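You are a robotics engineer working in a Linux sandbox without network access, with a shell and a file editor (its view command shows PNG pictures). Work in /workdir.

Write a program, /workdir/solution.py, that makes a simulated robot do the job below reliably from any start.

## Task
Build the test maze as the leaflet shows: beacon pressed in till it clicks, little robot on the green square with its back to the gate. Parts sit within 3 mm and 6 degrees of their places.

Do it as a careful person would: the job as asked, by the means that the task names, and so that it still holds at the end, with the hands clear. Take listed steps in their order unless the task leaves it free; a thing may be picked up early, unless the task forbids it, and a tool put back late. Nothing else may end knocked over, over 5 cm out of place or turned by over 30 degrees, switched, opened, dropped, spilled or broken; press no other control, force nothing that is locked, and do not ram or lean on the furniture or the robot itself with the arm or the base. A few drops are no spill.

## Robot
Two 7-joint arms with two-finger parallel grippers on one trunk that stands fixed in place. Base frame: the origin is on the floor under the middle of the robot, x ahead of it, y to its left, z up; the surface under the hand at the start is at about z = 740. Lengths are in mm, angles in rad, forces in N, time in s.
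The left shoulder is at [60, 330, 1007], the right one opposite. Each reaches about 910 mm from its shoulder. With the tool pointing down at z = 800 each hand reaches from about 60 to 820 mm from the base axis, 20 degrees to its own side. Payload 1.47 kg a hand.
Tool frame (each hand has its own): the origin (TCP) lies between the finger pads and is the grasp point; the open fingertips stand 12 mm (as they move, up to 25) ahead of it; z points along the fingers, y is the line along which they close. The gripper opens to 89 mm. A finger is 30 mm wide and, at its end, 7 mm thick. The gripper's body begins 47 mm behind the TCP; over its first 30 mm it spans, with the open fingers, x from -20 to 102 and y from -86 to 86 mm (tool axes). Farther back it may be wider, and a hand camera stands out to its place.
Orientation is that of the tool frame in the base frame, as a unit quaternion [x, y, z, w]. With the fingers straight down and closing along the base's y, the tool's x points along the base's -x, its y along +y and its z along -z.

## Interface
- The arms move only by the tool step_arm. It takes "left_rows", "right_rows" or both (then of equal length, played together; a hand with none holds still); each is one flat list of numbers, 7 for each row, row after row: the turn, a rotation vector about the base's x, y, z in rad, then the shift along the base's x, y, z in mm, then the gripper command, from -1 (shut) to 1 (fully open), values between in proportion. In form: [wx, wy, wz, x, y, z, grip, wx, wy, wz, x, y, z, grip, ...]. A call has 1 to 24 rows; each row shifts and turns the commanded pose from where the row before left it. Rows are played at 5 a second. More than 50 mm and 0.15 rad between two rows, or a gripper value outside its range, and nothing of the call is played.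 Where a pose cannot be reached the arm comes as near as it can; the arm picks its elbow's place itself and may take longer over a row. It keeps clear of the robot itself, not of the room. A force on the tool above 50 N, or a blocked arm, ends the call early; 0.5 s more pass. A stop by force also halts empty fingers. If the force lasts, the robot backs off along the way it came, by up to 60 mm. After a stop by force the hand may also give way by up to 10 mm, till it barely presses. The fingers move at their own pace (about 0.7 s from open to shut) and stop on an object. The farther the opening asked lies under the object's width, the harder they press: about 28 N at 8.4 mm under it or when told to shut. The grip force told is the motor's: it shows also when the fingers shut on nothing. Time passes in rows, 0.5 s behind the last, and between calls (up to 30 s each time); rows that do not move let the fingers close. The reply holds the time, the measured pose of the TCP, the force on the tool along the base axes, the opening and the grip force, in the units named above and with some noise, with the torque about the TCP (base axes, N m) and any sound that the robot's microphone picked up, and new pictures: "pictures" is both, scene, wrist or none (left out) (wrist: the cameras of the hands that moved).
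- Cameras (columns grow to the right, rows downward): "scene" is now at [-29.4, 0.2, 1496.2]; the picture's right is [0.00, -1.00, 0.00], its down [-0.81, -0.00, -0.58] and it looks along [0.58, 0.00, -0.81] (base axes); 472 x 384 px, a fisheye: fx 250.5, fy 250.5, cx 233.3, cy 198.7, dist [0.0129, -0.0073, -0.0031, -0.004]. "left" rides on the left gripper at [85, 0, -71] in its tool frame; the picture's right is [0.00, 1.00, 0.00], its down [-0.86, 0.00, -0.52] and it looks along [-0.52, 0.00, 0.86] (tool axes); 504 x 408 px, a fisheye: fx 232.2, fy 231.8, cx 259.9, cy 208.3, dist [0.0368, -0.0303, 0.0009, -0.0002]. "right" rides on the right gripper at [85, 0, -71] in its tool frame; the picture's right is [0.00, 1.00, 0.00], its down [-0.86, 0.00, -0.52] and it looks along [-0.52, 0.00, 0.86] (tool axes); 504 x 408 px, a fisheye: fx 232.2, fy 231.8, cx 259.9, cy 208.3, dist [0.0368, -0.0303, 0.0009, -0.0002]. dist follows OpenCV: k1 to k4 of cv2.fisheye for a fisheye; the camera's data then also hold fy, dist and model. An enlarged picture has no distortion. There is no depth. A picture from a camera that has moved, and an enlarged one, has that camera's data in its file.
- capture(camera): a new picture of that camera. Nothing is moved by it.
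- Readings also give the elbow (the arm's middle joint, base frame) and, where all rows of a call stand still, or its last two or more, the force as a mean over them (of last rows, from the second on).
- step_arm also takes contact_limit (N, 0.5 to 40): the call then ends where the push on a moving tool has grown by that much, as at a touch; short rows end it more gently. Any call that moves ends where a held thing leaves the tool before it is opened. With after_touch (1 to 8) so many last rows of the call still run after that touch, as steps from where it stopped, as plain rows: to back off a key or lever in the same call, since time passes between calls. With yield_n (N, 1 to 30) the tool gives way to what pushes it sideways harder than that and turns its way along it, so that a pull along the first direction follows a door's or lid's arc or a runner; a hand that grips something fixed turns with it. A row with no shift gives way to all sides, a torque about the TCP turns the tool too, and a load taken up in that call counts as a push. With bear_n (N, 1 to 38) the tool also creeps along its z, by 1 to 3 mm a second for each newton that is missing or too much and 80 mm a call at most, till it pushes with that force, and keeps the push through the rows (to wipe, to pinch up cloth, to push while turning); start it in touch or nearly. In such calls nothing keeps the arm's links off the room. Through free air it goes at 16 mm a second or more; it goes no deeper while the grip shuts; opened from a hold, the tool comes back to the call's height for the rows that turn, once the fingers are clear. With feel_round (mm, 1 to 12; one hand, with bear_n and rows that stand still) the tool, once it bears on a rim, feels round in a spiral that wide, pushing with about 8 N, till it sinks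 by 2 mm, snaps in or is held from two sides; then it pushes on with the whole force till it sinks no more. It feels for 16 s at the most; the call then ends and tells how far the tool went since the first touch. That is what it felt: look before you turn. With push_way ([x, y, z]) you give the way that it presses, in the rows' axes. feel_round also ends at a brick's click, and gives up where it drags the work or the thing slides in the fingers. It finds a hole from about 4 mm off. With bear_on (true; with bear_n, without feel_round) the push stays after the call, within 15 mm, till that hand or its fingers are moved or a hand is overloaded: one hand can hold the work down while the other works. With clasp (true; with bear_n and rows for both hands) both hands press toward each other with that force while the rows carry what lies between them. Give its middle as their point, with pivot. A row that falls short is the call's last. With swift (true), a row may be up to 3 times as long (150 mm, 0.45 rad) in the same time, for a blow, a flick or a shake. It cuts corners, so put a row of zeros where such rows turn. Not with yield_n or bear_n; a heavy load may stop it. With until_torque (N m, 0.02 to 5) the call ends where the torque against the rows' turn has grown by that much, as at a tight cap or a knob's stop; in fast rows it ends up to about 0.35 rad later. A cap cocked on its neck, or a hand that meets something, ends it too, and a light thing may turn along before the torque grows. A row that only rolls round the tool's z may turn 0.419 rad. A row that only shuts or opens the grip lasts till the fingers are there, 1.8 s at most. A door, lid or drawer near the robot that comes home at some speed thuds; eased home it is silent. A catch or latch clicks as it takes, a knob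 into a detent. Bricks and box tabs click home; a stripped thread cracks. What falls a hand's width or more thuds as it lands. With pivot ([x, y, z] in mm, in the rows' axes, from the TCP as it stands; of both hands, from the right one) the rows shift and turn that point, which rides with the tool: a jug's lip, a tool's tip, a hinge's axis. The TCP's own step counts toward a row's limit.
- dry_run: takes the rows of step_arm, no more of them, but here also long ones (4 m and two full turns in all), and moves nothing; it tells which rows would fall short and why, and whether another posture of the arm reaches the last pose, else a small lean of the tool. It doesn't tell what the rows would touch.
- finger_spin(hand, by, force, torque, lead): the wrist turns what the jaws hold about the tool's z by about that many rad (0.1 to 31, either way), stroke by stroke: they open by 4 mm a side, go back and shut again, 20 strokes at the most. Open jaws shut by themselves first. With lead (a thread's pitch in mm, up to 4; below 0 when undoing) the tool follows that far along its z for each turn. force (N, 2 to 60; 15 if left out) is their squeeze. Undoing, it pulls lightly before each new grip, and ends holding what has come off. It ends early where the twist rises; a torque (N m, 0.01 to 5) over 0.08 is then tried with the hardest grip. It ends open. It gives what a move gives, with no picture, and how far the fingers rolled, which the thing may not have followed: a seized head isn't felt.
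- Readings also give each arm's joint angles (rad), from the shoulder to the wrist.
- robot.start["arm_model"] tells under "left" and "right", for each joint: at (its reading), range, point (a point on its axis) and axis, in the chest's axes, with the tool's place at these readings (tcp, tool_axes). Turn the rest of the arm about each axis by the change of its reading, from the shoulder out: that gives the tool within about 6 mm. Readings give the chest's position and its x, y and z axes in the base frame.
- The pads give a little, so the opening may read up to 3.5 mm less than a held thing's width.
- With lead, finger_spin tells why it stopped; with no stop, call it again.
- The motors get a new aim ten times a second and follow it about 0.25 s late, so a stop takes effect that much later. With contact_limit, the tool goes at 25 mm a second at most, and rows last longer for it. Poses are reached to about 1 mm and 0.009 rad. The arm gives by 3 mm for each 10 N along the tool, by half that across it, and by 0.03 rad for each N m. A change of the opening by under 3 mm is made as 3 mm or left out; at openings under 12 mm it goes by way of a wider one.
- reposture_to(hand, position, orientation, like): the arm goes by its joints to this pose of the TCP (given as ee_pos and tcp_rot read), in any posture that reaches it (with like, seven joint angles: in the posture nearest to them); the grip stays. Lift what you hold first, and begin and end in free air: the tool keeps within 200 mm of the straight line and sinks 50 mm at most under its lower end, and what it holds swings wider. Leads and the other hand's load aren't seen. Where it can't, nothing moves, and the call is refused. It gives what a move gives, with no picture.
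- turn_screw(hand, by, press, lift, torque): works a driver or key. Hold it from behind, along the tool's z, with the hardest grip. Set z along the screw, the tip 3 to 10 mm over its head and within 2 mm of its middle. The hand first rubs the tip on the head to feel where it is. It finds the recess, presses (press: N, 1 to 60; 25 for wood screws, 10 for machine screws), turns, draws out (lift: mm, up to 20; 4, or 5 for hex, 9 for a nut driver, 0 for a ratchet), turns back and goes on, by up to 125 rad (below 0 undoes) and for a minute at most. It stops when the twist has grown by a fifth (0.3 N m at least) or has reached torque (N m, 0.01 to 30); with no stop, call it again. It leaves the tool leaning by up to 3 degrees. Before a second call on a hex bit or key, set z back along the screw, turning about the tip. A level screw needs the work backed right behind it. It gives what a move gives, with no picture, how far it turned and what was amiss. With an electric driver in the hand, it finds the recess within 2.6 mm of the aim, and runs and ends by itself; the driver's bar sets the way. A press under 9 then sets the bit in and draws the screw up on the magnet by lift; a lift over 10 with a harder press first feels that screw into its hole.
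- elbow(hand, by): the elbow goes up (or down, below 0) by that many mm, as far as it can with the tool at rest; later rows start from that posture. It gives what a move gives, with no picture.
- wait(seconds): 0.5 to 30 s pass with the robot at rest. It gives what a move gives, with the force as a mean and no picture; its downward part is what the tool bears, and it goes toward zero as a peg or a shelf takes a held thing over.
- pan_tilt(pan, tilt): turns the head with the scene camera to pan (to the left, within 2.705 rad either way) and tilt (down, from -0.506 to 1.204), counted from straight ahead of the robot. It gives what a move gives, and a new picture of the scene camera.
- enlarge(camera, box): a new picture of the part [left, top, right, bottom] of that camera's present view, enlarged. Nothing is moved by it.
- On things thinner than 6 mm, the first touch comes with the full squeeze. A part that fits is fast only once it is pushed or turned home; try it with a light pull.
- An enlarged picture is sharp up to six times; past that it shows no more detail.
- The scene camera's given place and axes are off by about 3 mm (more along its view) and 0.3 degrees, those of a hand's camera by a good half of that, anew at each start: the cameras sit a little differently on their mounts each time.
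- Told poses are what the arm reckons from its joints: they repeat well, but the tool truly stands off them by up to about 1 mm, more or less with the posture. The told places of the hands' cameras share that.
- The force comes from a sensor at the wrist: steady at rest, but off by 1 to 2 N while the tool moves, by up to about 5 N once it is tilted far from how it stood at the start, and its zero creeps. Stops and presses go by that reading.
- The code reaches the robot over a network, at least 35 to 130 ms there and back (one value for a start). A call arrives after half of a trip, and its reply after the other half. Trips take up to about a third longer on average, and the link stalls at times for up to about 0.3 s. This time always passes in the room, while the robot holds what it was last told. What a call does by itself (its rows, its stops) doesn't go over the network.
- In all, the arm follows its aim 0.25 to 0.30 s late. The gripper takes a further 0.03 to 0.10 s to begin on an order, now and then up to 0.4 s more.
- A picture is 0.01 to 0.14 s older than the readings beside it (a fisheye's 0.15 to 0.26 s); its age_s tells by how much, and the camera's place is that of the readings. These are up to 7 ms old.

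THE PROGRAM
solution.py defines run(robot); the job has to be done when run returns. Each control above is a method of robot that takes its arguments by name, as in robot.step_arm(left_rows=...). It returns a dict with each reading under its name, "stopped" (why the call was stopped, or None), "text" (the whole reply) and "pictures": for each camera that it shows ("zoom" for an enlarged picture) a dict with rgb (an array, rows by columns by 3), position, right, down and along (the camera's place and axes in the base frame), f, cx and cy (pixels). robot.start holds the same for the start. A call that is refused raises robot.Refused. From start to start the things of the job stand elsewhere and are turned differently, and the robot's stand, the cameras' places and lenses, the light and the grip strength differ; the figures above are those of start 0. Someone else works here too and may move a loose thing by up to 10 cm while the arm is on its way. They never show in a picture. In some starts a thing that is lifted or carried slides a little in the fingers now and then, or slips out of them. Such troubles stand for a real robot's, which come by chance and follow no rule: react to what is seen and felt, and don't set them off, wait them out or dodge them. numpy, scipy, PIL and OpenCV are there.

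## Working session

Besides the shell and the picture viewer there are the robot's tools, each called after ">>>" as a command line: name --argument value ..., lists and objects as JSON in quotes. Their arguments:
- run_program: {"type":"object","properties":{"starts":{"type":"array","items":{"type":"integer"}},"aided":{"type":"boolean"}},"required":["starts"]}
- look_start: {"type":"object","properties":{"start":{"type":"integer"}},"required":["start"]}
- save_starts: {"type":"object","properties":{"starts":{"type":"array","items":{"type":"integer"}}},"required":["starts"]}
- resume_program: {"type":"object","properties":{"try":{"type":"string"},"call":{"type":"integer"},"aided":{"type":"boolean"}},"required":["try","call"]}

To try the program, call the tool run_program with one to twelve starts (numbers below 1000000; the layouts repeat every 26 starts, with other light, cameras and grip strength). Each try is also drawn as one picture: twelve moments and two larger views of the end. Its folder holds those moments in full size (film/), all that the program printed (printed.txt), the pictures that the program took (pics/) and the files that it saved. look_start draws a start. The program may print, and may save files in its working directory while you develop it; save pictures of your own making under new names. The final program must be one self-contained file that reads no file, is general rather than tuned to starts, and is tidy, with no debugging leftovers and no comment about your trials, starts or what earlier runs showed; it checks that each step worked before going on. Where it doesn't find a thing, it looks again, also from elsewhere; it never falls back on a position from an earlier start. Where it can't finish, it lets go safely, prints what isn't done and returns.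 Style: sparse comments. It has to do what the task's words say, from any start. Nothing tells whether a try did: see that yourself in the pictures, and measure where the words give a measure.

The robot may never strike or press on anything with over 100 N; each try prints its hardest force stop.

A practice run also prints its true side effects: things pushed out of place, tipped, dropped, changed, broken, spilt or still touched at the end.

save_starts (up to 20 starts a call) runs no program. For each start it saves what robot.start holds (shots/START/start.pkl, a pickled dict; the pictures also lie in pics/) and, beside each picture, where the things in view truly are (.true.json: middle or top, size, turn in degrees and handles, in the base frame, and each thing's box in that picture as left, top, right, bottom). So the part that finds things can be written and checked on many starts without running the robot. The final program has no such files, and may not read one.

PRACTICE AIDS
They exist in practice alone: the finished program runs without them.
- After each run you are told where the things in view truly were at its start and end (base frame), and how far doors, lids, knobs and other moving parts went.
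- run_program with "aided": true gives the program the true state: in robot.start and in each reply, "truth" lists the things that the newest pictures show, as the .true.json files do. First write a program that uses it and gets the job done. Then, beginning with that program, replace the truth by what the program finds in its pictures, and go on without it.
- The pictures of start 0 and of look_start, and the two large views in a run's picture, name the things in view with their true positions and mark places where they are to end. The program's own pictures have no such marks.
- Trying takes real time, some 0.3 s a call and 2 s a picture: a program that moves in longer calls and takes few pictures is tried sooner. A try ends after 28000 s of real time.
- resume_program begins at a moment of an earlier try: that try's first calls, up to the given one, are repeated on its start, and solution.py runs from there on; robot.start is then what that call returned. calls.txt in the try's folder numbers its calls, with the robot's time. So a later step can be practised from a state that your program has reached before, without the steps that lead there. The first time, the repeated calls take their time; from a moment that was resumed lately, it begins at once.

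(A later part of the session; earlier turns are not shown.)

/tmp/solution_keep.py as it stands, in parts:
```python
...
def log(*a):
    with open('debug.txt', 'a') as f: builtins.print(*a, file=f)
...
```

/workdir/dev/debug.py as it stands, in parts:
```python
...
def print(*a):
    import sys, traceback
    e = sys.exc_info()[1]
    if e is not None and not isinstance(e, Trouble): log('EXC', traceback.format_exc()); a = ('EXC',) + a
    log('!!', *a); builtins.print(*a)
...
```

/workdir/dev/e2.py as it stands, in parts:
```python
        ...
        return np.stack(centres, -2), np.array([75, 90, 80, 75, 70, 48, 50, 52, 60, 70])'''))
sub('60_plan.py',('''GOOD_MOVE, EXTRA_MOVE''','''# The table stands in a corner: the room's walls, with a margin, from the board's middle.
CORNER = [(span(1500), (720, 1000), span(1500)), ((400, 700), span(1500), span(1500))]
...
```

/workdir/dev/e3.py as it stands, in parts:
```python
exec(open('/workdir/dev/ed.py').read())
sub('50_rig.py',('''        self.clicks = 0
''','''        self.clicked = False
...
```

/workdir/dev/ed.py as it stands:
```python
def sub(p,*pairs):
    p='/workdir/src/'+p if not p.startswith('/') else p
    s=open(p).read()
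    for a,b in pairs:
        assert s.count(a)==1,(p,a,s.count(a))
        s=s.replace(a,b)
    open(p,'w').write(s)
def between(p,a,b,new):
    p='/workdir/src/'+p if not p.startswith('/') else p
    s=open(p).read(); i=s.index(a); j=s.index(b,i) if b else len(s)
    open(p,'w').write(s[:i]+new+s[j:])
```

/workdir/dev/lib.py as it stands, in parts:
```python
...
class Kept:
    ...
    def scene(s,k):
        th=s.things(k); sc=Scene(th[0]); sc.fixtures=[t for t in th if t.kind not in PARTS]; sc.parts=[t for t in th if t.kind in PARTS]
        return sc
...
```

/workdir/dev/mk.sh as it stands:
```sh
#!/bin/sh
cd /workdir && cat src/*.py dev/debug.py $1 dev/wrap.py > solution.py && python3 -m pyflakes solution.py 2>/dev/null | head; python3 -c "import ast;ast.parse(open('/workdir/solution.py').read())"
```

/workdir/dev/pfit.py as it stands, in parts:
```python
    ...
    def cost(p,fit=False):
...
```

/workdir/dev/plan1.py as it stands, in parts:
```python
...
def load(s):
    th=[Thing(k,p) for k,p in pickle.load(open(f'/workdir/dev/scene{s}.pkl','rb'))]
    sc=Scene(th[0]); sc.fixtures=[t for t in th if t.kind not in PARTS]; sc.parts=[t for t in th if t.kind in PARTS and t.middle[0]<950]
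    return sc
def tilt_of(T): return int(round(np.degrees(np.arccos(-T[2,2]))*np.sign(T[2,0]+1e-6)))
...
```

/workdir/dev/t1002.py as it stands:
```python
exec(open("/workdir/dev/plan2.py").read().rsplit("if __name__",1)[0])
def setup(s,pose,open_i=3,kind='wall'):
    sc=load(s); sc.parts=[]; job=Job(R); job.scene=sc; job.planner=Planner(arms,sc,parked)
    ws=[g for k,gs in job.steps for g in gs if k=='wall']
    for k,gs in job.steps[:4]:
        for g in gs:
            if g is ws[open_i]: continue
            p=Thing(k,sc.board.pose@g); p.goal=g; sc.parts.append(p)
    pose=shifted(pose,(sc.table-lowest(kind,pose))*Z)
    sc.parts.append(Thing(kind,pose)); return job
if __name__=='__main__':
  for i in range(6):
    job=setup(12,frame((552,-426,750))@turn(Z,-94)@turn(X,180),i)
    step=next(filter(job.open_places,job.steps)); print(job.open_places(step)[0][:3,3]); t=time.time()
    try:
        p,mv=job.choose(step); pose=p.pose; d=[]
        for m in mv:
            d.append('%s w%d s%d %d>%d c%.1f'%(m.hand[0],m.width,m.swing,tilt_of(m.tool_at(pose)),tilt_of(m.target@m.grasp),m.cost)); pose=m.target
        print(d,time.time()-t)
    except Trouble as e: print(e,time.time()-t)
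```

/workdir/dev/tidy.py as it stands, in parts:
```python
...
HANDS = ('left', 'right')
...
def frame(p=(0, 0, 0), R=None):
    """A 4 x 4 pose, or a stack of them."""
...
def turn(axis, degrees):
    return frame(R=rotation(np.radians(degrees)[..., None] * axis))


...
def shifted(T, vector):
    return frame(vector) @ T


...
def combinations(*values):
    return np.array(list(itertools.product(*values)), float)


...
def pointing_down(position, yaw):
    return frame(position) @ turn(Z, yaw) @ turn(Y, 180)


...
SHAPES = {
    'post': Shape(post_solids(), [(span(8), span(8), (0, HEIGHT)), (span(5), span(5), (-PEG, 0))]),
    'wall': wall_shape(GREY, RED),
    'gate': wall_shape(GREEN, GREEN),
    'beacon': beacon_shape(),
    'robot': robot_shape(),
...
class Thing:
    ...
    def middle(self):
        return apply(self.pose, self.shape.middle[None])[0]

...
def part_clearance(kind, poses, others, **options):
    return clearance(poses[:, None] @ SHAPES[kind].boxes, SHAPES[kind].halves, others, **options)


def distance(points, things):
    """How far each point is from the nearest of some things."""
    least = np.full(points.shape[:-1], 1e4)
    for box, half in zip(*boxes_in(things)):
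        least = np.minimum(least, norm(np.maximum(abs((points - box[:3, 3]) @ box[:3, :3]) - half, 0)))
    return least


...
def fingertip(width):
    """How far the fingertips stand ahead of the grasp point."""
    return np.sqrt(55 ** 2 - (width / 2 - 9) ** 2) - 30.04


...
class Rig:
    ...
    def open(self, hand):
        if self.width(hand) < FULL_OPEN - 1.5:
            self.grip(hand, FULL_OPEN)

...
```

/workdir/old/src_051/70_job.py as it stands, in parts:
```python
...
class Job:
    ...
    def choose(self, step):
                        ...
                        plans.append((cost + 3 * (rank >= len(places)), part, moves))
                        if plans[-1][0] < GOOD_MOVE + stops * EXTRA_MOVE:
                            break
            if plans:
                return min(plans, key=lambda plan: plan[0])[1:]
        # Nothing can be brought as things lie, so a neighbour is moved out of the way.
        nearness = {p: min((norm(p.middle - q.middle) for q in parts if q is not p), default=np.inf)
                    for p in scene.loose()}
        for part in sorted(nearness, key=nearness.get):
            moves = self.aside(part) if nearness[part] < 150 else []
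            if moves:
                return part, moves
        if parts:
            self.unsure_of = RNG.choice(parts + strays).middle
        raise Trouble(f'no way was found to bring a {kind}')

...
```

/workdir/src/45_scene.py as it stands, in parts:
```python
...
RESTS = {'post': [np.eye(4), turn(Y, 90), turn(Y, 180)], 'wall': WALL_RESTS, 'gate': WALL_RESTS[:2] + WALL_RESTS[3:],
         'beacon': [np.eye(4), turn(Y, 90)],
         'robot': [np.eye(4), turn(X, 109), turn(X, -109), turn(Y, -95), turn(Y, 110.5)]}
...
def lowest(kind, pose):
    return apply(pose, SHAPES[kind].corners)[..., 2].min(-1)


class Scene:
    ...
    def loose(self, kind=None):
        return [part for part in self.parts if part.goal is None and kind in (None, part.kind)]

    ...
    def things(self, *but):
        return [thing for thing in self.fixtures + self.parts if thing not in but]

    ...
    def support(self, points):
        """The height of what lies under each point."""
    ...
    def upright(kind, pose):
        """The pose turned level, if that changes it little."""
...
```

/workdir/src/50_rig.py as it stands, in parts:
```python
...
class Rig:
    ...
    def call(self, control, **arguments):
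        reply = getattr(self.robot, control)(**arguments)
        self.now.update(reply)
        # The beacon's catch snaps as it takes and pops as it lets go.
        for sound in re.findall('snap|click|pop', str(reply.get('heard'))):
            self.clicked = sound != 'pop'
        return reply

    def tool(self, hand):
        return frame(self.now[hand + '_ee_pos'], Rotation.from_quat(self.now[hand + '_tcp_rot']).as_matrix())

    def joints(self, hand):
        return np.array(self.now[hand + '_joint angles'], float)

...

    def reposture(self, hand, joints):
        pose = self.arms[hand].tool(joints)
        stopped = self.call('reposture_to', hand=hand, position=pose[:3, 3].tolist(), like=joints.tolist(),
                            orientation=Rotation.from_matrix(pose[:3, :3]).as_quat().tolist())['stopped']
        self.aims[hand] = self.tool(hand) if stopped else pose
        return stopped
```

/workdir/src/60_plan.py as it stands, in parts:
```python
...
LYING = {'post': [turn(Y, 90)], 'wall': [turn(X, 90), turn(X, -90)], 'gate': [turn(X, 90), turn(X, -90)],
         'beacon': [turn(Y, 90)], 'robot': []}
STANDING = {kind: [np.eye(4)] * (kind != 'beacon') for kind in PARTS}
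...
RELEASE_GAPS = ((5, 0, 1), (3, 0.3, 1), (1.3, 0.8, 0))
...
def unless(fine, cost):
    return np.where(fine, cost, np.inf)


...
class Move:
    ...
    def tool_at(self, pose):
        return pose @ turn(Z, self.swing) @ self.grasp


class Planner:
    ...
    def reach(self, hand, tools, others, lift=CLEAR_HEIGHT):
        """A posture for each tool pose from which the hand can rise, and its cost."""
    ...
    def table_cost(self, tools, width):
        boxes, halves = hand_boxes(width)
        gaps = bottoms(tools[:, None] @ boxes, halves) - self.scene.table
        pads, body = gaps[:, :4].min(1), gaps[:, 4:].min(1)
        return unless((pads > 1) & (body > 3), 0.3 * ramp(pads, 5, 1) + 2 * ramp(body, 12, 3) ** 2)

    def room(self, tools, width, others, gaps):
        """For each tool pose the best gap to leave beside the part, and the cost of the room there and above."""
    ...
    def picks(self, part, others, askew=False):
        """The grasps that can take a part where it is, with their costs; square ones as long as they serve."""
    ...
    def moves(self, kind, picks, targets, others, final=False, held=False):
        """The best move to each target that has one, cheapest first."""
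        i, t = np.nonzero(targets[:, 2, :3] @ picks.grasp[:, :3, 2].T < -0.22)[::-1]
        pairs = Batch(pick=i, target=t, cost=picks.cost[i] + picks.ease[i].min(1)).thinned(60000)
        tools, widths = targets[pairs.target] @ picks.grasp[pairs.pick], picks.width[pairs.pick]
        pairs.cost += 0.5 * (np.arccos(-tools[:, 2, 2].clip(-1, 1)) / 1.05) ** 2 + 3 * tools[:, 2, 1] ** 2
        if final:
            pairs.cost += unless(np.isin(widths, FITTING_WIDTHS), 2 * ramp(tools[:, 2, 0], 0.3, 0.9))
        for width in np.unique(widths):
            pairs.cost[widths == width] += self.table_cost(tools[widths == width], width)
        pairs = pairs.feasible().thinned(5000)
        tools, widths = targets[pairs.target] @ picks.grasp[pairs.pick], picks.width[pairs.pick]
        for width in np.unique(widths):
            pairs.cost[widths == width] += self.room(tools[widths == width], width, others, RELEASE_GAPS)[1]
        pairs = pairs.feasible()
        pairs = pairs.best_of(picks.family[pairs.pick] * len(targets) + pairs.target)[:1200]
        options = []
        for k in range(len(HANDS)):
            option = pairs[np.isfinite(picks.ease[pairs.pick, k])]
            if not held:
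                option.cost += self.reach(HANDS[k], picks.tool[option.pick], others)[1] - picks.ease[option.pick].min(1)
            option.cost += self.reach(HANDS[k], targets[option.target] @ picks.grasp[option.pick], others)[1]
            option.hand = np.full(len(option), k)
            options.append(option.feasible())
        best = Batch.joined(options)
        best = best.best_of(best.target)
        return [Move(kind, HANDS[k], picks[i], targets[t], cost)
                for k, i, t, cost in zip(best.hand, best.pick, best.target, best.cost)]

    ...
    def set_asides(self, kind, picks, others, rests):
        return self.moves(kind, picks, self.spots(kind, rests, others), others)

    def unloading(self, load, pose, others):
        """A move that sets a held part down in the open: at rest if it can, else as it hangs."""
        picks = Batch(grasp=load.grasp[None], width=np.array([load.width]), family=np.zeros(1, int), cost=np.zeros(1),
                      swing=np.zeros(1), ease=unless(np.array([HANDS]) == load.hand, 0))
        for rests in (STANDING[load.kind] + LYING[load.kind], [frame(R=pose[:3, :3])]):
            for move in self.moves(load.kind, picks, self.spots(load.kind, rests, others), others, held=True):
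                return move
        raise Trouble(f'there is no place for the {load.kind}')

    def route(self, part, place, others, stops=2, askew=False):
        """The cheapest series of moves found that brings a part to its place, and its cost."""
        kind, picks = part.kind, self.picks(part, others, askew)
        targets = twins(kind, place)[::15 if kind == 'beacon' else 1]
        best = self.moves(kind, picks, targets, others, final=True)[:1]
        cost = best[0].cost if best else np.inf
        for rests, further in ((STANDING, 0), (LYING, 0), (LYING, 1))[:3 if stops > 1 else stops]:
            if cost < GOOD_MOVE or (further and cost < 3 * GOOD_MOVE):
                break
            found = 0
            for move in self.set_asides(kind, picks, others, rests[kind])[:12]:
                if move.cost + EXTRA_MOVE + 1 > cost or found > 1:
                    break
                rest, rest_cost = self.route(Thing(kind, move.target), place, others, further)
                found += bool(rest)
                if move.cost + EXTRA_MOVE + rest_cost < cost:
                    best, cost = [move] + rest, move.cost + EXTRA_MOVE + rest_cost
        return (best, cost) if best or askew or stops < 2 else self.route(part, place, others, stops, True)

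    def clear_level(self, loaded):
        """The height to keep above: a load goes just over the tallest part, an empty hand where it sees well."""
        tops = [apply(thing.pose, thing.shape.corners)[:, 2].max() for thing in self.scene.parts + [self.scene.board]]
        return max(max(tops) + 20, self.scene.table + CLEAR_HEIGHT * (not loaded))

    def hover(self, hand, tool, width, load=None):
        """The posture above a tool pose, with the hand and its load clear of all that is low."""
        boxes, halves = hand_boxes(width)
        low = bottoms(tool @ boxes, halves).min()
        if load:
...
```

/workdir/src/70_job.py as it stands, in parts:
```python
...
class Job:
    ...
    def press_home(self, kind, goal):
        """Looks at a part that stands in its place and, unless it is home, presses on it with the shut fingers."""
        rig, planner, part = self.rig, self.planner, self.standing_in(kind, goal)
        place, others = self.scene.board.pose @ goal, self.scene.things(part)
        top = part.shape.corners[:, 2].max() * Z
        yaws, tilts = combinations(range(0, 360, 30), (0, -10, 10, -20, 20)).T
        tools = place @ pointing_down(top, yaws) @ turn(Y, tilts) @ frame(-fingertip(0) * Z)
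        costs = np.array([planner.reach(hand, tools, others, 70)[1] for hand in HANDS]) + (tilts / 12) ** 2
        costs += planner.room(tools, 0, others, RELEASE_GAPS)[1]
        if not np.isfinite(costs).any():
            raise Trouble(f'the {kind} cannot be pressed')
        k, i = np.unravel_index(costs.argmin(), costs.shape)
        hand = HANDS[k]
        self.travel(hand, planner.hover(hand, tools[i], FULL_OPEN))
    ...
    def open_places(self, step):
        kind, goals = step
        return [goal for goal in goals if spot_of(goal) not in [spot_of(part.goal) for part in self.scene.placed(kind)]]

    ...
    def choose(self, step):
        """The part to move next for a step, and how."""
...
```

```bash
cd /workdir; cat > dev/refstat.py <<'E'
import pickle,glob,numpy as np
rows=[]
for f in sorted(glob.glob('runs/0[2-5]*/log.pkl')):
    L=pickle.load(open(f,'rb')); last=None
    for l in L:
        if not isinstance(l,(tuple,list)): break
        if l[0]=='reposture_to' and last and 'like' in l[1]:
            h=l[1]['hand']; q0=np.array(last[h+'_joint angles']); q1=np.array(l[1]['like'])
            err=np.nan if isinstance(l[2],str) else abs(np.array(l[2][h+'_joint angles'])-q1).max()
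            rows.append((abs(q1-q0).max(),isinstance(l[2],str),err))
        if isinstance(l[2],dict) and 'left_joint angles' in l[2]: last=l[2]
r=np.array(rows,float); e=[0,.2,.4,.6,.8,1,1.3,1.6,2,3,7]
for a,b in zip(e,e[1:]):
    m=(r[:,0]>=a)&(r[:,0]<b); print(a,b,m.sum(),int(r[m,1].sum()),np.nanpercentile(r[m,2],[50,99,100]).round(2))
E
python3 dev/refstat.py
cat > dev/mc2.py <<'E'
"""One stray part in any rest, with the maze built up to its step."""
exec(open("/workdir/dev/plan2.py").read().rsplit("if __name__",1)[0])
ALL={'post':RESTS['post'],'wall':RESTS['wall']+[turn(X,-90)],'gate':RESTS['wall'],'beacon':RESTS['beacon'][1:],'robot':RESTS['robot']}
def case(seed,kind,r):
    rng=np.random.default_rng(seed); s=int(rng.choice(list(range(13))+[17,19,23])); sc=load(s); sc.parts=[]
    job=Job(R); job.scene=sc; job.planner=Planner(arms,sc,parked)
    last=max(i for i,(k,_) in enumerate(job.steps) if k==kind)
    gs=[(k,g) for k,G in job.steps[:last+1] for g in G]; mine=[i for i,(k,_) in enumerate(gs) if k==kind]; skip=rng.choice(mine)
    for i,(k,g) in enumerate(gs):
        if i!=skip: p=Thing(k,sc.board.pose@g); p.goal=g; sc.parts.append(p)
    while True:
        p=np.array([rng.uniform(310,860),rng.uniform(-520,520),750])
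        pose=frame(p)@turn(Z,rng.uniform(0,360))@ALL[kind][r]@frame(-SHAPES[kind].middle)
        under=sc.support(p[None])[0]; pose=shifted(pose,(under-lowest(kind,pose))*Z)
        if part_clearance(kind,shifted(pose,3*Z)[None],sc.things(),sweep=80*Z)[0]>2: break
    sc.parts.append(Thing(kind,pose)); return s,job
def play(job):
    sc=job.scene; out=[]
    for n in range(5):
        step=next(filter(job.open_places,job.steps))
        try: p,mv=job.choose(step)
        except Trouble as e: return out+['TROUBLE']
        m=mv[0]; out.append('%s w%d s%d %d>%d c%.1f'%(m.hand[0],m.width,m.swing,tilt_of(m.tool_at(p.pose)),tilt_of(m.target@m.grasp),m.cost))
        p.pose,p.goal=m.target,m.goal
        if p.goal is not None: return out
        p.pose=shifted(p.pose,(sc.table-lowest(p.kind,p.pose))*Z)
    return out+['LOOP']
if __name__=='__main__':
  for seed in range(int(sys.argv[1]),int(sys.argv[2])):
    for kind in sys.argv[3:] or ALL:
        for r in range(len(ALL[kind])):
            s,job=case(seed*7+r,kind,r); part=job.scene.loose()[0]; t=time.time(); d='%s yaw %d'%(part,np.degrees(np.arctan2(part.pose[1,0],part.pose[0,0])))
            out=play(job); print(seed,kind,r,'L%d'%s,d,'|',' | '.join(out),'%.0fs'%(time.time()-t),flush=True)
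E
export OMP_NUM_THREADS=1; (timeout 500 python3 dev/mc2.py 0 8 > dev/mc2a.txt 2>&1 &); timeout 500 python3 dev/mc2.py 8 16 > dev/mc2b.txt 2>&1; cat dev/mc2a.txt dev/mc2b.txt | wc -l; grep -h "TROUBLE\|LOOP\|Error" dev/mc2a.txt dev/mc2b.txt | sort -k2,3
```

```text
0 0.2 56 0 [0.02 0.17 0.18]
0.2 0.4 114 0 [0.01 0.17 0.17]
0.4 0.6 440 0 [0.01 0.12 0.22]
0.6 0.8 847 0 [0.02 0.12 0.61]
0.8 1 839 2 [0.02 0.09 0.12]
1 1.3 1389 11 [0.02 0.16 0.18]
1.3 1.6 733 16 [0.02 0.17 0.23]
1.6 2 455 5 [0.02 0.18 0.57]
2 3 352 0 [0.02 0.14 0.23]
3 7 92 0 [0.02 0.07 0.11]
279
1 gate 2 L6 gate at [815, -492, 758] yaw 157 | TROUBLE 1s
13 gate 2 L23 gate at [675, -461, 757] yaw -10 | TROUBLE 2s
14 gate 2 L12 gate at [850, -224, 758] yaw -133 | TROUBLE 1s
15 gate 2 L1 gate at [580, -440, 758] yaw 149 | TROUBLE 2s
2 gate 2 L8 gate at [547, -422, 758] yaw 125 | TROUBLE 2s
4 gate 2 L1 gate at [546, -424, 758] yaw -146 | TROUBLE 2s
7 post 2 L6 post at [742, -295, 763] yaw 110 | TROUBLE 1s
8 post 2 L8 post at [794, -267, 763] yaw -104 | r w16 s0 20>20 c0.5 | TROUBLE 3s
0 robot 1 L7 robot at [833, -370, 759] yaw -18 | TROUBLE 1s
11 robot 1 L11 robot at [701, 383, 759] yaw 84 | TROUBLE 0s
12 robot 1 L11 robot at [794, 305, 759] yaw 83 | TROUBLE 1s
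13 robot 1 L7 robot at [352, -156, 759] yaw 120 | TROUBLE 1s
2 robot 1 L19 robot at [759, -162, 773] yaw 16 | TROUBLE 3s
3 robot 1 L12 robot at [420, -428, 759] yaw -124 | TROUBLE 1s
1 robot 2 L6 robot at [815, -492, 759] yaw 157 | TROUBLE 1s
14 robot 2 L12 robot at [850, -224, 759] yaw -133 | TROUBLE 0s
5 robot 2 L2 robot at [674, -448, 759] yaw -106 | TROUBLE 0s
9 robot 2 L2 robot at [595, -130, 774] yaw 82 | TROUBLE 2s
8 robot 3 L12 robot at [764, -398, 764] yaw -44 | TROUBLE 1s
0 robot 4 L11 robot at [591, 495, 757] yaw -150 | TROUBLE 1s
3 robot 4 L8 robot at [310, -295, 757] yaw -47 | TROUBLE 0s
4 robot 4 L19 robot at [688, 491, 755] yaw 168 | TROUBLE 1s
6 robot 4 L8 robot at [352, -237, 757] yaw 43 | TROUBLE 1s
1 wall 2 L6 wall at [815, -492, 758] yaw 157 | TROUBLE 2s
11 wall 2 L1 wall at [349, 440, 758] yaw 12 | TROUBLE 2s
13 wall 2 L23 wall at [675, -461, 757] yaw -10 | TROUBLE 2s
14 wall 2 L12 wall at [850, -224, 758] yaw -133 | TROUBLE 1s
15 wall 2 L1 wall at [580, -440, 758] yaw 149 | TROUBLE 2s
2 wall 2 L8 wall at [547, -422, 758] yaw 125 | TROUBLE 2s
4 wall 2 L1 wall at [546, -424, 758] yaw -146 | TROUBLE 2s
```

```bash
cd /workdir; cat dev/ed.py; cat > dev/e4.py <<'E'
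exec(open('/workdir/dev/ed.py').read())
sub('50_rig.py',
('''    def reposture(self, hand, joints):
        pose = self.arms[hand].tool(joints)
        stopped = self.call('reposture_to', hand=hand, position=pose[:3, 3].tolist(), like=joints.tolist(),
                            orientation=Rotation.from_matrix(pose[:3, :3]).as_quat().tolist())['stopped']
''','''    def reposture(self, hand, joints):
        """Goes straight to a posture, in shorter stretches if the robot refuses a long one."""
        start, pose = self.joints(hand), self.arms[hand].tool(joints)
        try:
            stopped = self.call('reposture_to', hand=hand, position=pose[:3, 3].tolist(), like=joints.tolist(),
                                orientation=Rotation.from_matrix(pose[:3, :3]).as_quat().tolist())['stopped']
        except self.robot.Refused:
            log('halving', abs(joints - start).max())
            if abs(joints - start).max() < 0.4:
                raise
            return self.reposture(hand, (start + joints) / 2) or self.reposture(hand, joints)
'''))
sub('60_plan.py',
('''        for width in np.unique(widths):
            pairs.cost[widths == width] += self.table_cost(tools[widths == width], width)
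''','''        # Where the fingers need the room, a part that is laid down is let go a few millimetres above the table.
        laid = abs(targets[pairs.target, 2, 2]) < 0.5
        for width in np.unique(widths):
            some = widths == width
            early = unless(laid[some], 1.5 + self.table_cost(shifted(tools[some], 5 * Z), width))
            pairs.cost[some] += np.minimum(self.table_cost(tools[some], width), early)
'''),
('''        return (best, cost) if best or askew or stops < 2 else self.route(part, place, others, stops, True)
''','''        return (best, cost) if best or askew or stops < 2 else self.route(part, place, others, stops, True)

    def detour(self, part, place, others):
        """A move that only shifts and turns a part as it rests, to where it has a way to its place."""
        level = self.scene.upright(part.kind, part.pose)
        rests = [] if level is None else [frame(R=level[:3, :3])]
        for move in self.set_asides(part.kind, self.picks(part, others), others, rests)[:40:4]:
            if self.route(Thing(part.kind, move.target), place, others)[0]:
                return [move]
        return []
'''))
E
python3 dev/e4.py; sed -n '/def aside/,/def unfinished/p' src/70_job.py
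```

```text
def sub(p,*pairs):
    p='/workdir/src/'+p if not p.startswith('/') else p
    s=open(p).read()
    for a,b in pairs:
        assert s.count(a)==1,(p,a,s.count(a))
        s=s.replace(a,b)
    open(p,'w').write(s)
def between(p,a,b,new):
    p='/workdir/src/'+p if not p.startswith('/') else p
    s=open(p).read(); i=s.index(a); j=s.index(b,i) if b else len(s)
    open(p,'w').write(s[:i]+new+s[j:])
    def aside(self, part):
        """A move into the open: to one of the part's usual rests if it can be, else level as it is."""
        kind, others = part.kind, self.scene.things(part)
        picks, level = self.planner.picks(part, others), self.scene.upright(kind, part.pose)
        moves = self.planner.set_asides(kind, picks, others, STANDING[kind] + LYING[kind])
        if not moves and level is not None:
            moves = self.planner.set_asides(kind, picks, others, [frame(R=level[:3, :3])])
        return moves[:1]

    def choose(self, step):
        """The part to move next for a step, and how."""
        scene, kind = self.scene, step[0]
        strays = [part for part in scene.loose() if scene.on_board(part)]
        for part in strays:
            moves = self.aside(part) if part.kind != kind else []
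            if moves:
                return part, moves
        parts = sorted(scene.loose(kind), key=lambda part: -part.middle[1])
        for group in ([part for part in parts if part in strays], parts):
            plans = []
            for stops, part in itertools.product((0, 2), group):
                others, rank = scene.things(part), parts.index(part)
                places = [scene.board.pose @ goal for goal in self.open_places(step)]
                gaps = part_clearance(kind, np.array(places), [p for p in scene.loose() if p in others], sweep=80 * Z)
                places = list(itertools.compress(places, gaps > 2))
                if places:
                    moves, cost = self.planner.route(part, places[min(rank, len(places) - 1)], others, stops)
                    if moves:
                        moves[-1].goal = inverse(scene.board.pose) @ moves[-1].target
                        plans.append((cost + 3 * (rank >= len(places)), part, moves))
                        if plans[-1][0] < GOOD_MOVE + stops * EXTRA_MOVE:
                            break
            if plans:
                return min(plans, key=lambda plan: plan[0])[1:]
        # Nothing can be brought as things lie, so a neighbour or a hemmed-in part is moved into the open.
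        nearness = {p: min((norm(p.middle - q.middle) for q in parts if q is not p), default=np.inf)
                    for p in scene.loose()}
        neighbours = [p for p in sorted(nearness, key=nearness.get) if nearness[p] < 150]
        for part in neighbours + [p for p in parts if distance(p.middle[None], scene.things(p))[0] < 45]:
            moves = self.aside(part)
            if moves:
                return part, moves
        if parts:
            self.unsure_of = RNG.choice(parts + strays).middle
        raise Trouble(f'no way was found to bring a {kind}')

    def unfinished(self):
```

```bash
cd /workdir; cat > dev/e5.py <<'E'
exec(open('/workdir/dev/ed.py').read())
sub('60_plan.py',
('''        level = self.scene.upright(part.kind, part.pose)
        rests = [] if level is None else [frame(R=level[:3, :3])]
        for move in self.set_asides(part.kind, self.picks(part, others), others, rests)[:40:4]:
            if self.route(Thing(part.kind, move.target), place, others)[0]:
                return [move]
        return []
''','''        moves = self.shifts(part, self.picks(part, others), others)[:36:3]
        costs = [move.cost + self.route(Thing(part.kind, move.target), place, others)[1] for move in moves]
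        return [moves[np.argmin(costs)]] if np.isfinite(costs).any() else []
'''),
('''    def unloading(self''','''    def shifts(self, part, picks, others):
        """Moves into the open that leave a part resting as it does."""
        level = self.scene.upright(part.kind, part.pose)
        return [] if level is None else self.set_asides(part.kind, picks, others, [frame(R=level[:3, :3])])

    def aside(self, part, others):
        """A move into the open: to one of the part's usual rests if it can be."""
        kind, picks = part.kind, self.picks(part, others)
        moves = self.set_asides(kind, picks, others, STANDING[kind] + LYING[kind]) or self.shifts(part, picks, others)
        return moves[:1]

    def unloading(self'''))
between('70_job.py','    def aside(self, part):','    def choose(','')
sub('70_job.py',
('moves = self.aside(part) if part.kind != kind else []','moves = self.planner.aside(part, scene.things(part)) if part.kind != kind else []'),
('''        # Nothing can be brought as things lie, so a neighbour or a hemmed-in part is moved into the open.
''','''        # Nothing can be brought as things lie, so such a part or a neighbour is first moved into the open.
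        for part in parts:
            moves = self.planner.detour(part, scene.board.pose @ self.open_places(step)[0], scene.things(part))
            if moves:
                return part, moves
'''),
('''        neighbours = [p for p in sorted(nearness, key=nearness.get) if nearness[p] < 150]
        for part in neighbours + [p for p in parts if distance(p.middle[None], scene.things(p))[0] < 45]:
            moves = self.aside(part)
''','''        for part in sorted(nearness, key=nearness.get):
            moves = self.planner.aside(part, scene.things(part)) if nearness[part] < 150 else []
'''))
E
python3 dev/e5.py; export OMP_NUM_THREADS=1; python3 dev/t1002.py; (timeout 520 python3 dev/mc2.py 0 8 > dev/mc2a.txt 2>&1 &); timeout 520 python3 dev/mc2.py 8 16 > dev/mc2b.txt 2>&1; cat dev/mc2a.txt dev/mc2b.txt | wc -l; grep -h "TROUBLE\|LOOP\|Error" dev/mc2a.txt dev/mc2b.txt | sort -k2,3; grep -h " wall 2 " dev/mc2a.txt dev/mc2b.txt
```

```text
[ 42. 126.   0.]
['r w74 s0 55>-35 c5.4', 'r w74 s0 -20>70 c8.5', 'l w10 s0 15>15 c1.6'] 5.578494310379028
[-84.  84.   0.]
['r w74 s0 55>-35 c5.5', 'r w74 s0 -25>65 c7.0', 'r w10 s0 -10>-10 c0.4'] 4.610463619232178
[42. 42.  0.]
['r w74 s0 55>-35 c5.4', 'r w74 s0 -20>70 c8.4', 'l w10 s0 15>15 c0.5'] 4.562314987182617
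[0. 0. 0.]
['r w74 s0 55>-35 c5.4', 'r w74 s0 -25>65 c7.0', 'l w10 s0 15>15 c0.4'] 5.243899345397949
[-42. -42.   0.]
['r w74 s0 55>-35 c5.4', 'r w74 s0 -25>65 c6.9', 'l w10 s0 20>20 c0.7'] 5.152552127838135
[  42. -126.    0.]
['r w74 s0 55>-35 c5.4', 'r w74 s0 -25>65 c7.3', 'r w10 s0 -5>-5 c1.0'] 4.43397068977356
228
0 robot 1 L7 robot at [833, -370, 759] yaw -18 | TROUBLE 1s
2 robot 1 L19 robot at [759, -162, 773] yaw 16 | TROUBLE 2s
1 robot 2 L6 robot at [815, -492, 759] yaw 157 | TROUBLE 1s
9 robot 2 L2 robot at [595, -130, 774] yaw 82 | TROUBLE 2s
0 wall 2 L17 wall at [340, -234, 757] yaw -123 | r w74 s0 55>-35 c4.8 | r w74 s0 65>-25 c7.9 | r w10 s0 -10>-10 c1.0 11s
1 wall 2 L6 wall at [815, -492, 758] yaw 157 | r w10 s0 20>20 c0.8 | r w74 s0 55>-35 c4.9 | r w74 s0 -25>65 c6.4 | r w10 s0 5>5 c0.3 74s
2 wall 2 L8 wall at [547, -422, 758] yaw 125 | r w74 s0 55>-35 c5.0 | r w74 s0 -25>65 c7.5 | l w10 s0 20>20 c0.7 10s
3 wall 2 L0 wall at [663, -386, 758] yaw 40 | r w74 s0 55>-35 c6.9 | r w74 s0 65>-25 c5.7 | r w10 s0 -10>-10 c0.8 10s
4 wall 2 L1 wall at [546, -424, 758] yaw -146 | r w74 s0 55>-35 c5.1 | r w74 s0 -25>65 c7.1 | l w10 s0 15>15 c0.5 10s
5 wall 2 L2 wall at [674, -448, 758] yaw -106 | r w74 s0 55>-35 c5.0 | r w74 s0 -25>65 c7.5 | l w10 s0 15>15 c0.5 8s
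8 wall 2 L8 wall at [794, -267, 758] yaw 75 | r w74 s0 55>-35 c5.7 | l w74 s0 65>-25 c6.4 | r w10 s0 -10>-10 c1.0 10s
9 wall 2 L2 wall at [334, -370, 758] yaw 3 | r w74 s0 55>-35 c5.0 | r w74 s0 -25>65 c7.2 | l w10 s0 20>20 c1.8 11s
10 wall 2 L23 wall at [314, -279, 757] yaw 41 | r w74 s0 55>-35 c4.8 | r w74 s0 -20>70 c8.8 | r w10 s0 35>35 c3.6 11s
11 wall 2 L1 wall at [349, 440, 758] yaw 12 | r w74 s0 55>-35 c5.2 | r w74 s0 -25>65 c7.7 | r w10 s0 10>10 c0.9 10s
12 wall 2 L23 wall at [406, 120, 757] yaw 134 | l w74 s0 55>-35 c4.7 | r w74 s0 -25>65 c6.4 | l w10 s0 20>20 c0.6 11s
13 wall 2 L23 wall at [675, -461, 757] yaw -10 | r w74 s0 55>-35 c4.9 | l w74 s0 65>-25 c6.6 | r w10 s0 35>35 c3.3 12s
14 wall 2 L12 wall at [850, -224, 758] yaw -133 | r w10 s0 35>35 c1.3 | l w74 s0 55>-35 c4.8 | l w74 s0 -25>65 c7.2 | r w10 s0 15>15 c0.7 66s
```

```bash
cd /workdir; cat > dev/press.py <<'E'
exec(open("/workdir/dev/plan2.py").read().rsplit("if __name__",1)[0])
for s in (0,3,6,11,19,23):
    sc=load(s); sc.parts=[]; job=Job(R); job.scene=sc; planner=job.planner=Planner(arms,sc,parked); out=[]
    for si,(kind,G) in enumerate(job.steps):
        for g in G: p=Thing(kind,sc.board.pose@g); p.goal=g; sc.parts.append(p)
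        if kind=='robot': continue
        for part in sc.parts[-len(G):]:
            place,others=part.pose,sc.things(part); top=part.shape.corners[:,2].max()*Z
            yaws,tilts=combinations(range(0,360,30),(0,-10,10,-20,20,-30,30,-40,40)).T
            tools=place@pointing_down(top,yaws)@turn(Y,tilts)@frame(-fingertip(0)*Z)
            costs=np.array([planner.reach(h,tools,others,70)[1] for h in HANDS])+(tilts/12)**2
            costs+=planner.room(tools,0,others,RELEASE_GAPS)[1]
            k,i=np.unravel_index(costs.argmin(),costs.shape)
            out.append('%s:%s'%(kind[0],'%d/%.0f'%(tilts[i],costs[k,i]) if np.isfinite(costs[k,i]) else 'NONE'))
    print(s,sc.board.pose[:2,3].round(),' '.join(out))
E
OMP_NUM_THREADS=1 python3 dev/press.py
```

```text
0 [615.   0.] p:0/0 p:0/0 p:0/0 p:0/0 p:0/0 p:0/0 b:0/0 w:0/0 w:0/0 w:0/0 w:0/0 w:0/0 w:0/0 g:0/1
3 [665.  50.] p:0/0 p:0/0 p:0/0 p:0/0 p:0/0 p:10/1 b:10/1 w:0/0 w:0/0 w:0/0 w:0/0 w:0/0 w:0/0 g:0/0
6 [615. 100.] p:0/0 p:0/0 p:0/0 p:0/0 p:0/0 p:0/0 b:0/0 w:0/0 w:0/0 w:0/0 w:0/0 w:0/0 w:0/0 g:0/0
11 [ 615. -100.] p:0/0 p:0/0 p:0/0 p:0/0 p:0/0 p:0/0 b:10/1 w:0/0 w:0/0 w:0/0 w:0/0 w:0/0 w:0/0 g:0/1
19 [666. -50.] p:0/0 p:10/1 p:0/0 p:0/0 p:0/0 p:0/0 b:10/1 w:0/0 w:0/0 w:10/1 w:0/0 w:0/0 w:0/0 g:0/1
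23 [716.  99.] p:0/0 p:10/1 p:0/0 p:10/1 p:0/0 p:20/3 b:10/1 w:0/0 w:0/0 w:10/1 w:0/0 w:0/0 w:20/3 g:0/0
```

```bash
cd /workdir; python3 - <<'E'
exec(open('/workdir/dev/ed.py').read())
sub('70_job.py',('combinations(range(0, 360, 30), (0, -10, 10, -20, 20)).T','combinations(range(0, 360, 30), range(-30, 31, 10)).T'))
E
sh dev/mk.sh; grep -v enlarge runs/056_start1011/calls.txt | awk '{printf "%s %s %s; ", $1,$2,substr($4,1,4)} END{print ""}' | cut -c3000-6500
```

```text
302 455.9 step; 305 457.6 step; 306 460.2 step; 309 461.9 step; 310 466.3 step; 312 471.5 step; 313 472.9 step; 314 475.9 step; 315 477.5 step; 318 482.7 repo; 319 483.9 step; 321 485.9 step; 322 488.7 step; 324 490.7 step; 325 493.5 step; 326 495.1 step; 327 499.3 step; 328 499.5 dry_; 329 503.3 step; 332 504.9 step; 333 507.5 step; 336 509.1 step; 337 513.7 step; 339 518.3 step; 340 519.7 step; 341 522.8 step; 342 524.6 step; 345 528.8 repo; 346 530.8 step; 348 532.9 step; 349 535.1 step; 351 537.3 step; 352 538.3 step; 353 541.3 step; 354 542.9 step; 355 547.1 step; 356 547.3 dry_; 357 552.1 step; 360 554.0 step; 361 556.4 step; 364 558.0 step; 365 563.1 step; 367 565.0 step; 368 567.4 step; 369 568.8 step; 370 570.6 step; 371 572.5 step; 374 577.2 repo; 375 578.5 step; 377 581.1 step; 378 582.3 step; 380 585.8 step; 381 587.0 repo; 382 588.2 step; 384 590.1 step; 385 591.7 step; 387 594.5 step; 388 595.5 step; 389 597.7 step; 390 599.1 step; 391 600.7 step; 392 602.6 step; 393 604.3 repo; 394 606.1 step; 399 611.5 repo; 400 613.1 repo; 401 615.5 repo; 402 617.5 step; 407 621.3 repo; 408 622.9 repo; 409 625.7 repo; 410 627.7 step; 415 633.3 repo; 416 635.7 repo; 417 638.1 repo; 418 640.1 step; 423 643.3 repo; 424 645.8 repo; 425 647.9 repo; 426 649.9 step; 431 654.8 repo; 432 656.4 repo; 433 658.8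 repo; 434 660.7 step; 439 666.2 repo; 440 668.5 repo; 441 671.1 repo; 442 673.0 repo; 443 674.9 step; 445 677.0 step; 446 678.5 step; 448 681.3 step; 449 682.3 step; 450 684.7 step; 451 686.1 step; 452 689.3 step; 453 689.5 dry_; 454 694.1 step; 457 695.9 step; 458 700.0 step; 459 701.0 step; 460 702.2 step; 461 704.4 step; 462 704.6 dry_; 463 707.2 step; 466 709.1 step; 467 713.0 step; 468 714.0 step; 470 715.2 step; 471 718.6 step; 472 720.0 step; 473 721.4 step; 474 724.0 step; 475 725.8 step; 477 728.9 repo; 478 730.2 step; 485 733.1 repo; 486 734.3 step; 490 736.5 repo; 491 739.1 repo; 492 741.0 step; 499 743.9 repo; 500 745.1 step; 504 747.2 repo; 505 748.4 pan_; 514 778.9 repo; 515 780.1 step; 520 785.0 repo; 521 786.6 repo; 522 788.9 repo; 523 790.9 step; 528 796.2 repo; 529 798.0 repo; 530 801.2 repo; 531 802.5 step; 533 804.0 step; 534 806.8 step; 536 808.9 step; 537 809.9 step; 538 811.9 step; 539 813.3 step; 540 817.5 step; 541 817.7 dry_; 542 822.3 step; 545 824.1 step; 546 826.7 step; 549 828.6 step; 550 833.2 step; 552 838.1 step; 553 839.3 step; 554 841.9 step; 555 843.7 step; 558 848.8 repo; 559 851.5 repo; 560 854.7 repo; 561 856.0 step; 563 857.4 step; 564 860.2 step; 566 862.4 step; 567 865.2 step; 568 866.6 step; 569 870.8 step; 570 871.0 dry_; 571 875.8 step; 574 877.4 step; 575 880.0 step; 578 881.8 step; 579 886.2 step; 581 891.0 step; 582 892.4 step; 583 895.4 step; 584 897.2 step; 587 901.9 repo; 588 905.0 repo; 589 906.2 step; 591 907.7 step; 592 910.3 step; 594 912.4 step; 595 913.5 step; 596 916.5 step; 597 917.9 step; 598 922.1 step; 599 922.2 dry_; 600 927.6 step; 601 929.3 step; 604 931.0 step; 605 933.6 step; 608 935.2 step; 609 939.9 step; 611 944.8 step; 612 946.2 step; 613 949.2 step; 614 951.1 step; 617 959.9 repo; 618 961.9 repo; 619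 964.2 repo; 620 966.4 repo; 621 967.6 step; 623 974.8 repo; 624 977.1 repo; 625 979.5 repo; 626 981.8 repo; 627 983.0 step; 629 988.3 repo; 630 990.9 repo; 631 993.9 repo; 632 996.1 repo; 633 997.3 step; 635 999.2 step; 636 1002.0 step; 638 1003.5 step; 639 1006.1 step; 640 1008.1 step; 641 1012.3 step; 642 1012.5 dry_; 643 1017.9 step; 644 1019.6 step; 647 1021.1 step; 648 
```

View /workdir/runs/056_start1011/film.png

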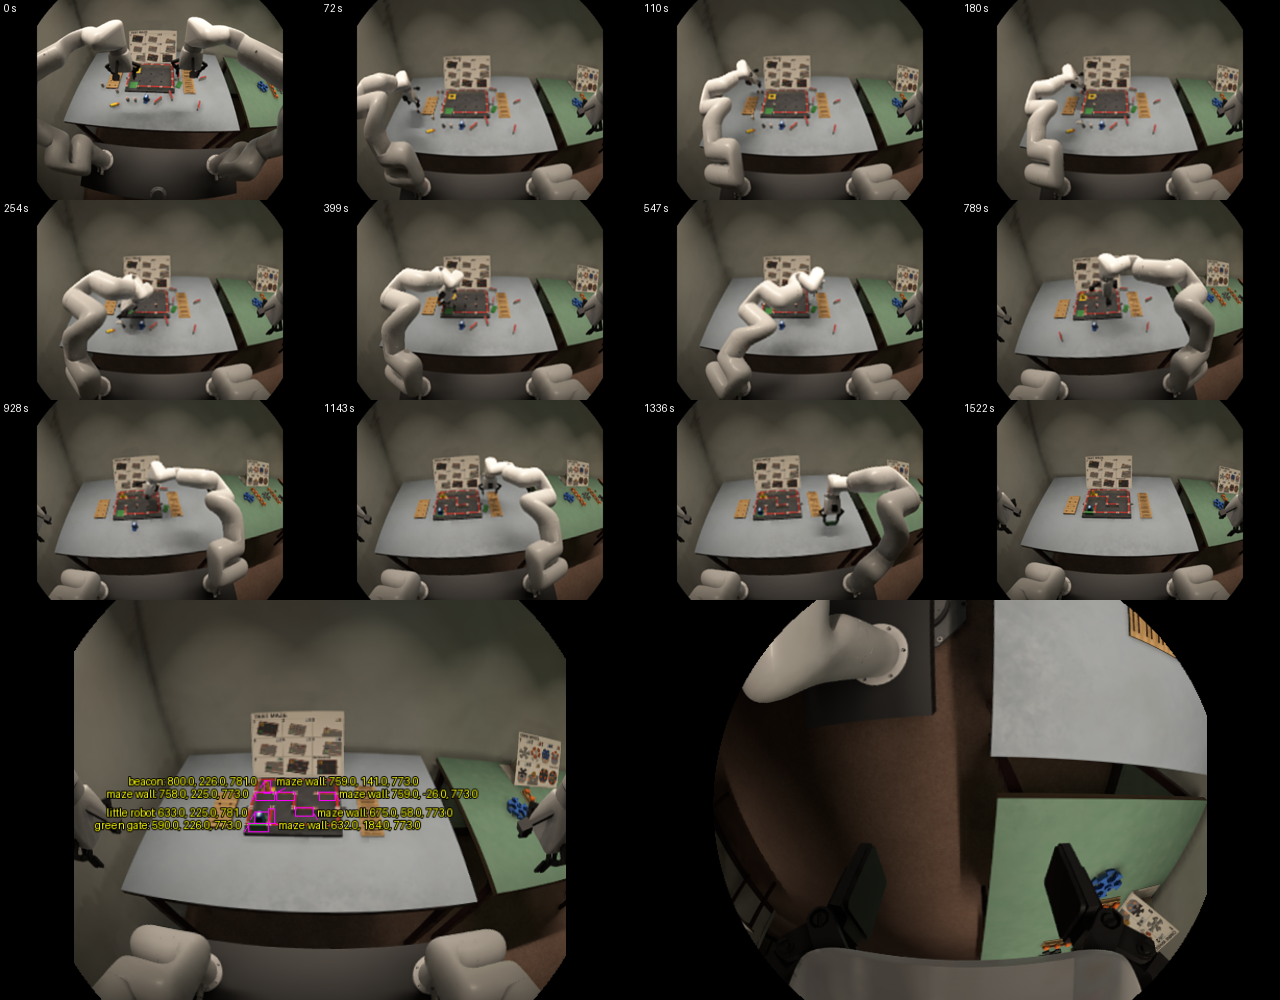

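```bash
cd /workdir; cat dev/mont.py; grep -n enlarge runs/056_start1011/calls.txt | awk '{print NR-1, $0}' | awk -F'[ :]' '$3>355 && $3<400'; ls runs/056_start1011/pics/*.png | wc -l; grep -c enlarge runs/056_start1011/calls.txt; ls runs/056_start1011/pics/*.png | sed -n 1,12p;  ls runs/056_start1011/pics/*.png | awk -F/ '{print $4}' | awk -F_ '$1>350 && $1<410' | tr '\n' ' '
```

```text
import cv2,glob,numpy as np,sys
def mont(fs,cols,out,size=None,label=True):
    ims=[]
    for f in fs:
        im=cv2.imread(f) if isinstance(f,str) else f
        if size:
            k=size/max(im.shape[:2]); im=cv2.resize(im,None,fx=k,fy=k,interpolation=cv2.INTER_AREA if k<1 else cv2.INTER_CUBIC)
        if label and isinstance(f,str): cv2.putText(im,f.split('/')[-1][:-4],(3,14),0,0.45,(0,255,255),1)
        ims.append(im)
    H=max(i.shape[0] for i in ims); W=max(i.shape[1] for i in ims)
    rows=-(-len(ims)//cols)
    m=np.zeros((rows*H,cols*W,3),np.uint8)
    for i,im in enumerate(ims): m[i//cols*H:i//cols*H+im.shape[0], i%cols*W:i%cols*W+im.shape[1]]=im
    cv2.imwrite(out,m)
if __name__=='__main__':
    cols=int(sys.argv[1]); size=int(sys.argv[2]); mont(sys.argv[3:],cols,'/workdir/pics/m.png',size or None)
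126 358:358 552.2 s enlarge
127 359:359 552.3 s enlarge
128 362:362 556.5 s enlarge
129 363:363 556.6 s enlarge
130 366:366 563.2 s enlarge
131 372:372 572.6 s enlarge
132 373:373 572.7 s enlarge
133 376:376 578.6 s enlarge
134 379:379 582.4 s enlarge
135 383:383 588.3 s enlarge
136 386:386 591.8 s enlarge
137 395:395 606.2 s enlarge
138 396:396 606.4 s enlarge
139 397:397 606.5 s enlarge
140 398:398 606.6 s enlarge
358
352
runs/056_start1011/pics/000_left.png
runs/056_start1011/pics/000_right.png
runs/056_start1011/pics/000_scene.png
runs/056_start1011/pics/003_scene.png
runs/056_start1011/pics/004_zoom.png
runs/056_start1011/pics/005_zoom.png
runs/056_start1011/pics/006_zoom.png
runs/056_start1011/pics/007_zoom.png
runs/056_start1011/pics/008_zoom.png
runs/056_start1011/pics/009_zoom.png
runs/056_start1011/pics/010_zoom.png
runs/056_start1011/pics/011_zoom.png
354_zoom.png 355_zoom.png 358_zoom.png 361_zoom.png 369_zoom.png 370_zoom.png 373_zoom.png 374_zoom.png 377_zoom.png 383_zoom.png 384_zoom.png 387_zoom.png 390_zoom.png 399_zoom.png 400_zoom.png 403_zoom.png 404_zoom.png 407_zoom.png 
```

```bash
cd /workdir; ls runs/056_start1011/pics/*_zoom.png | sed -n '129,141p' | xargs python3 dev/mont.py 4 380
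```

```text
(no output)
```

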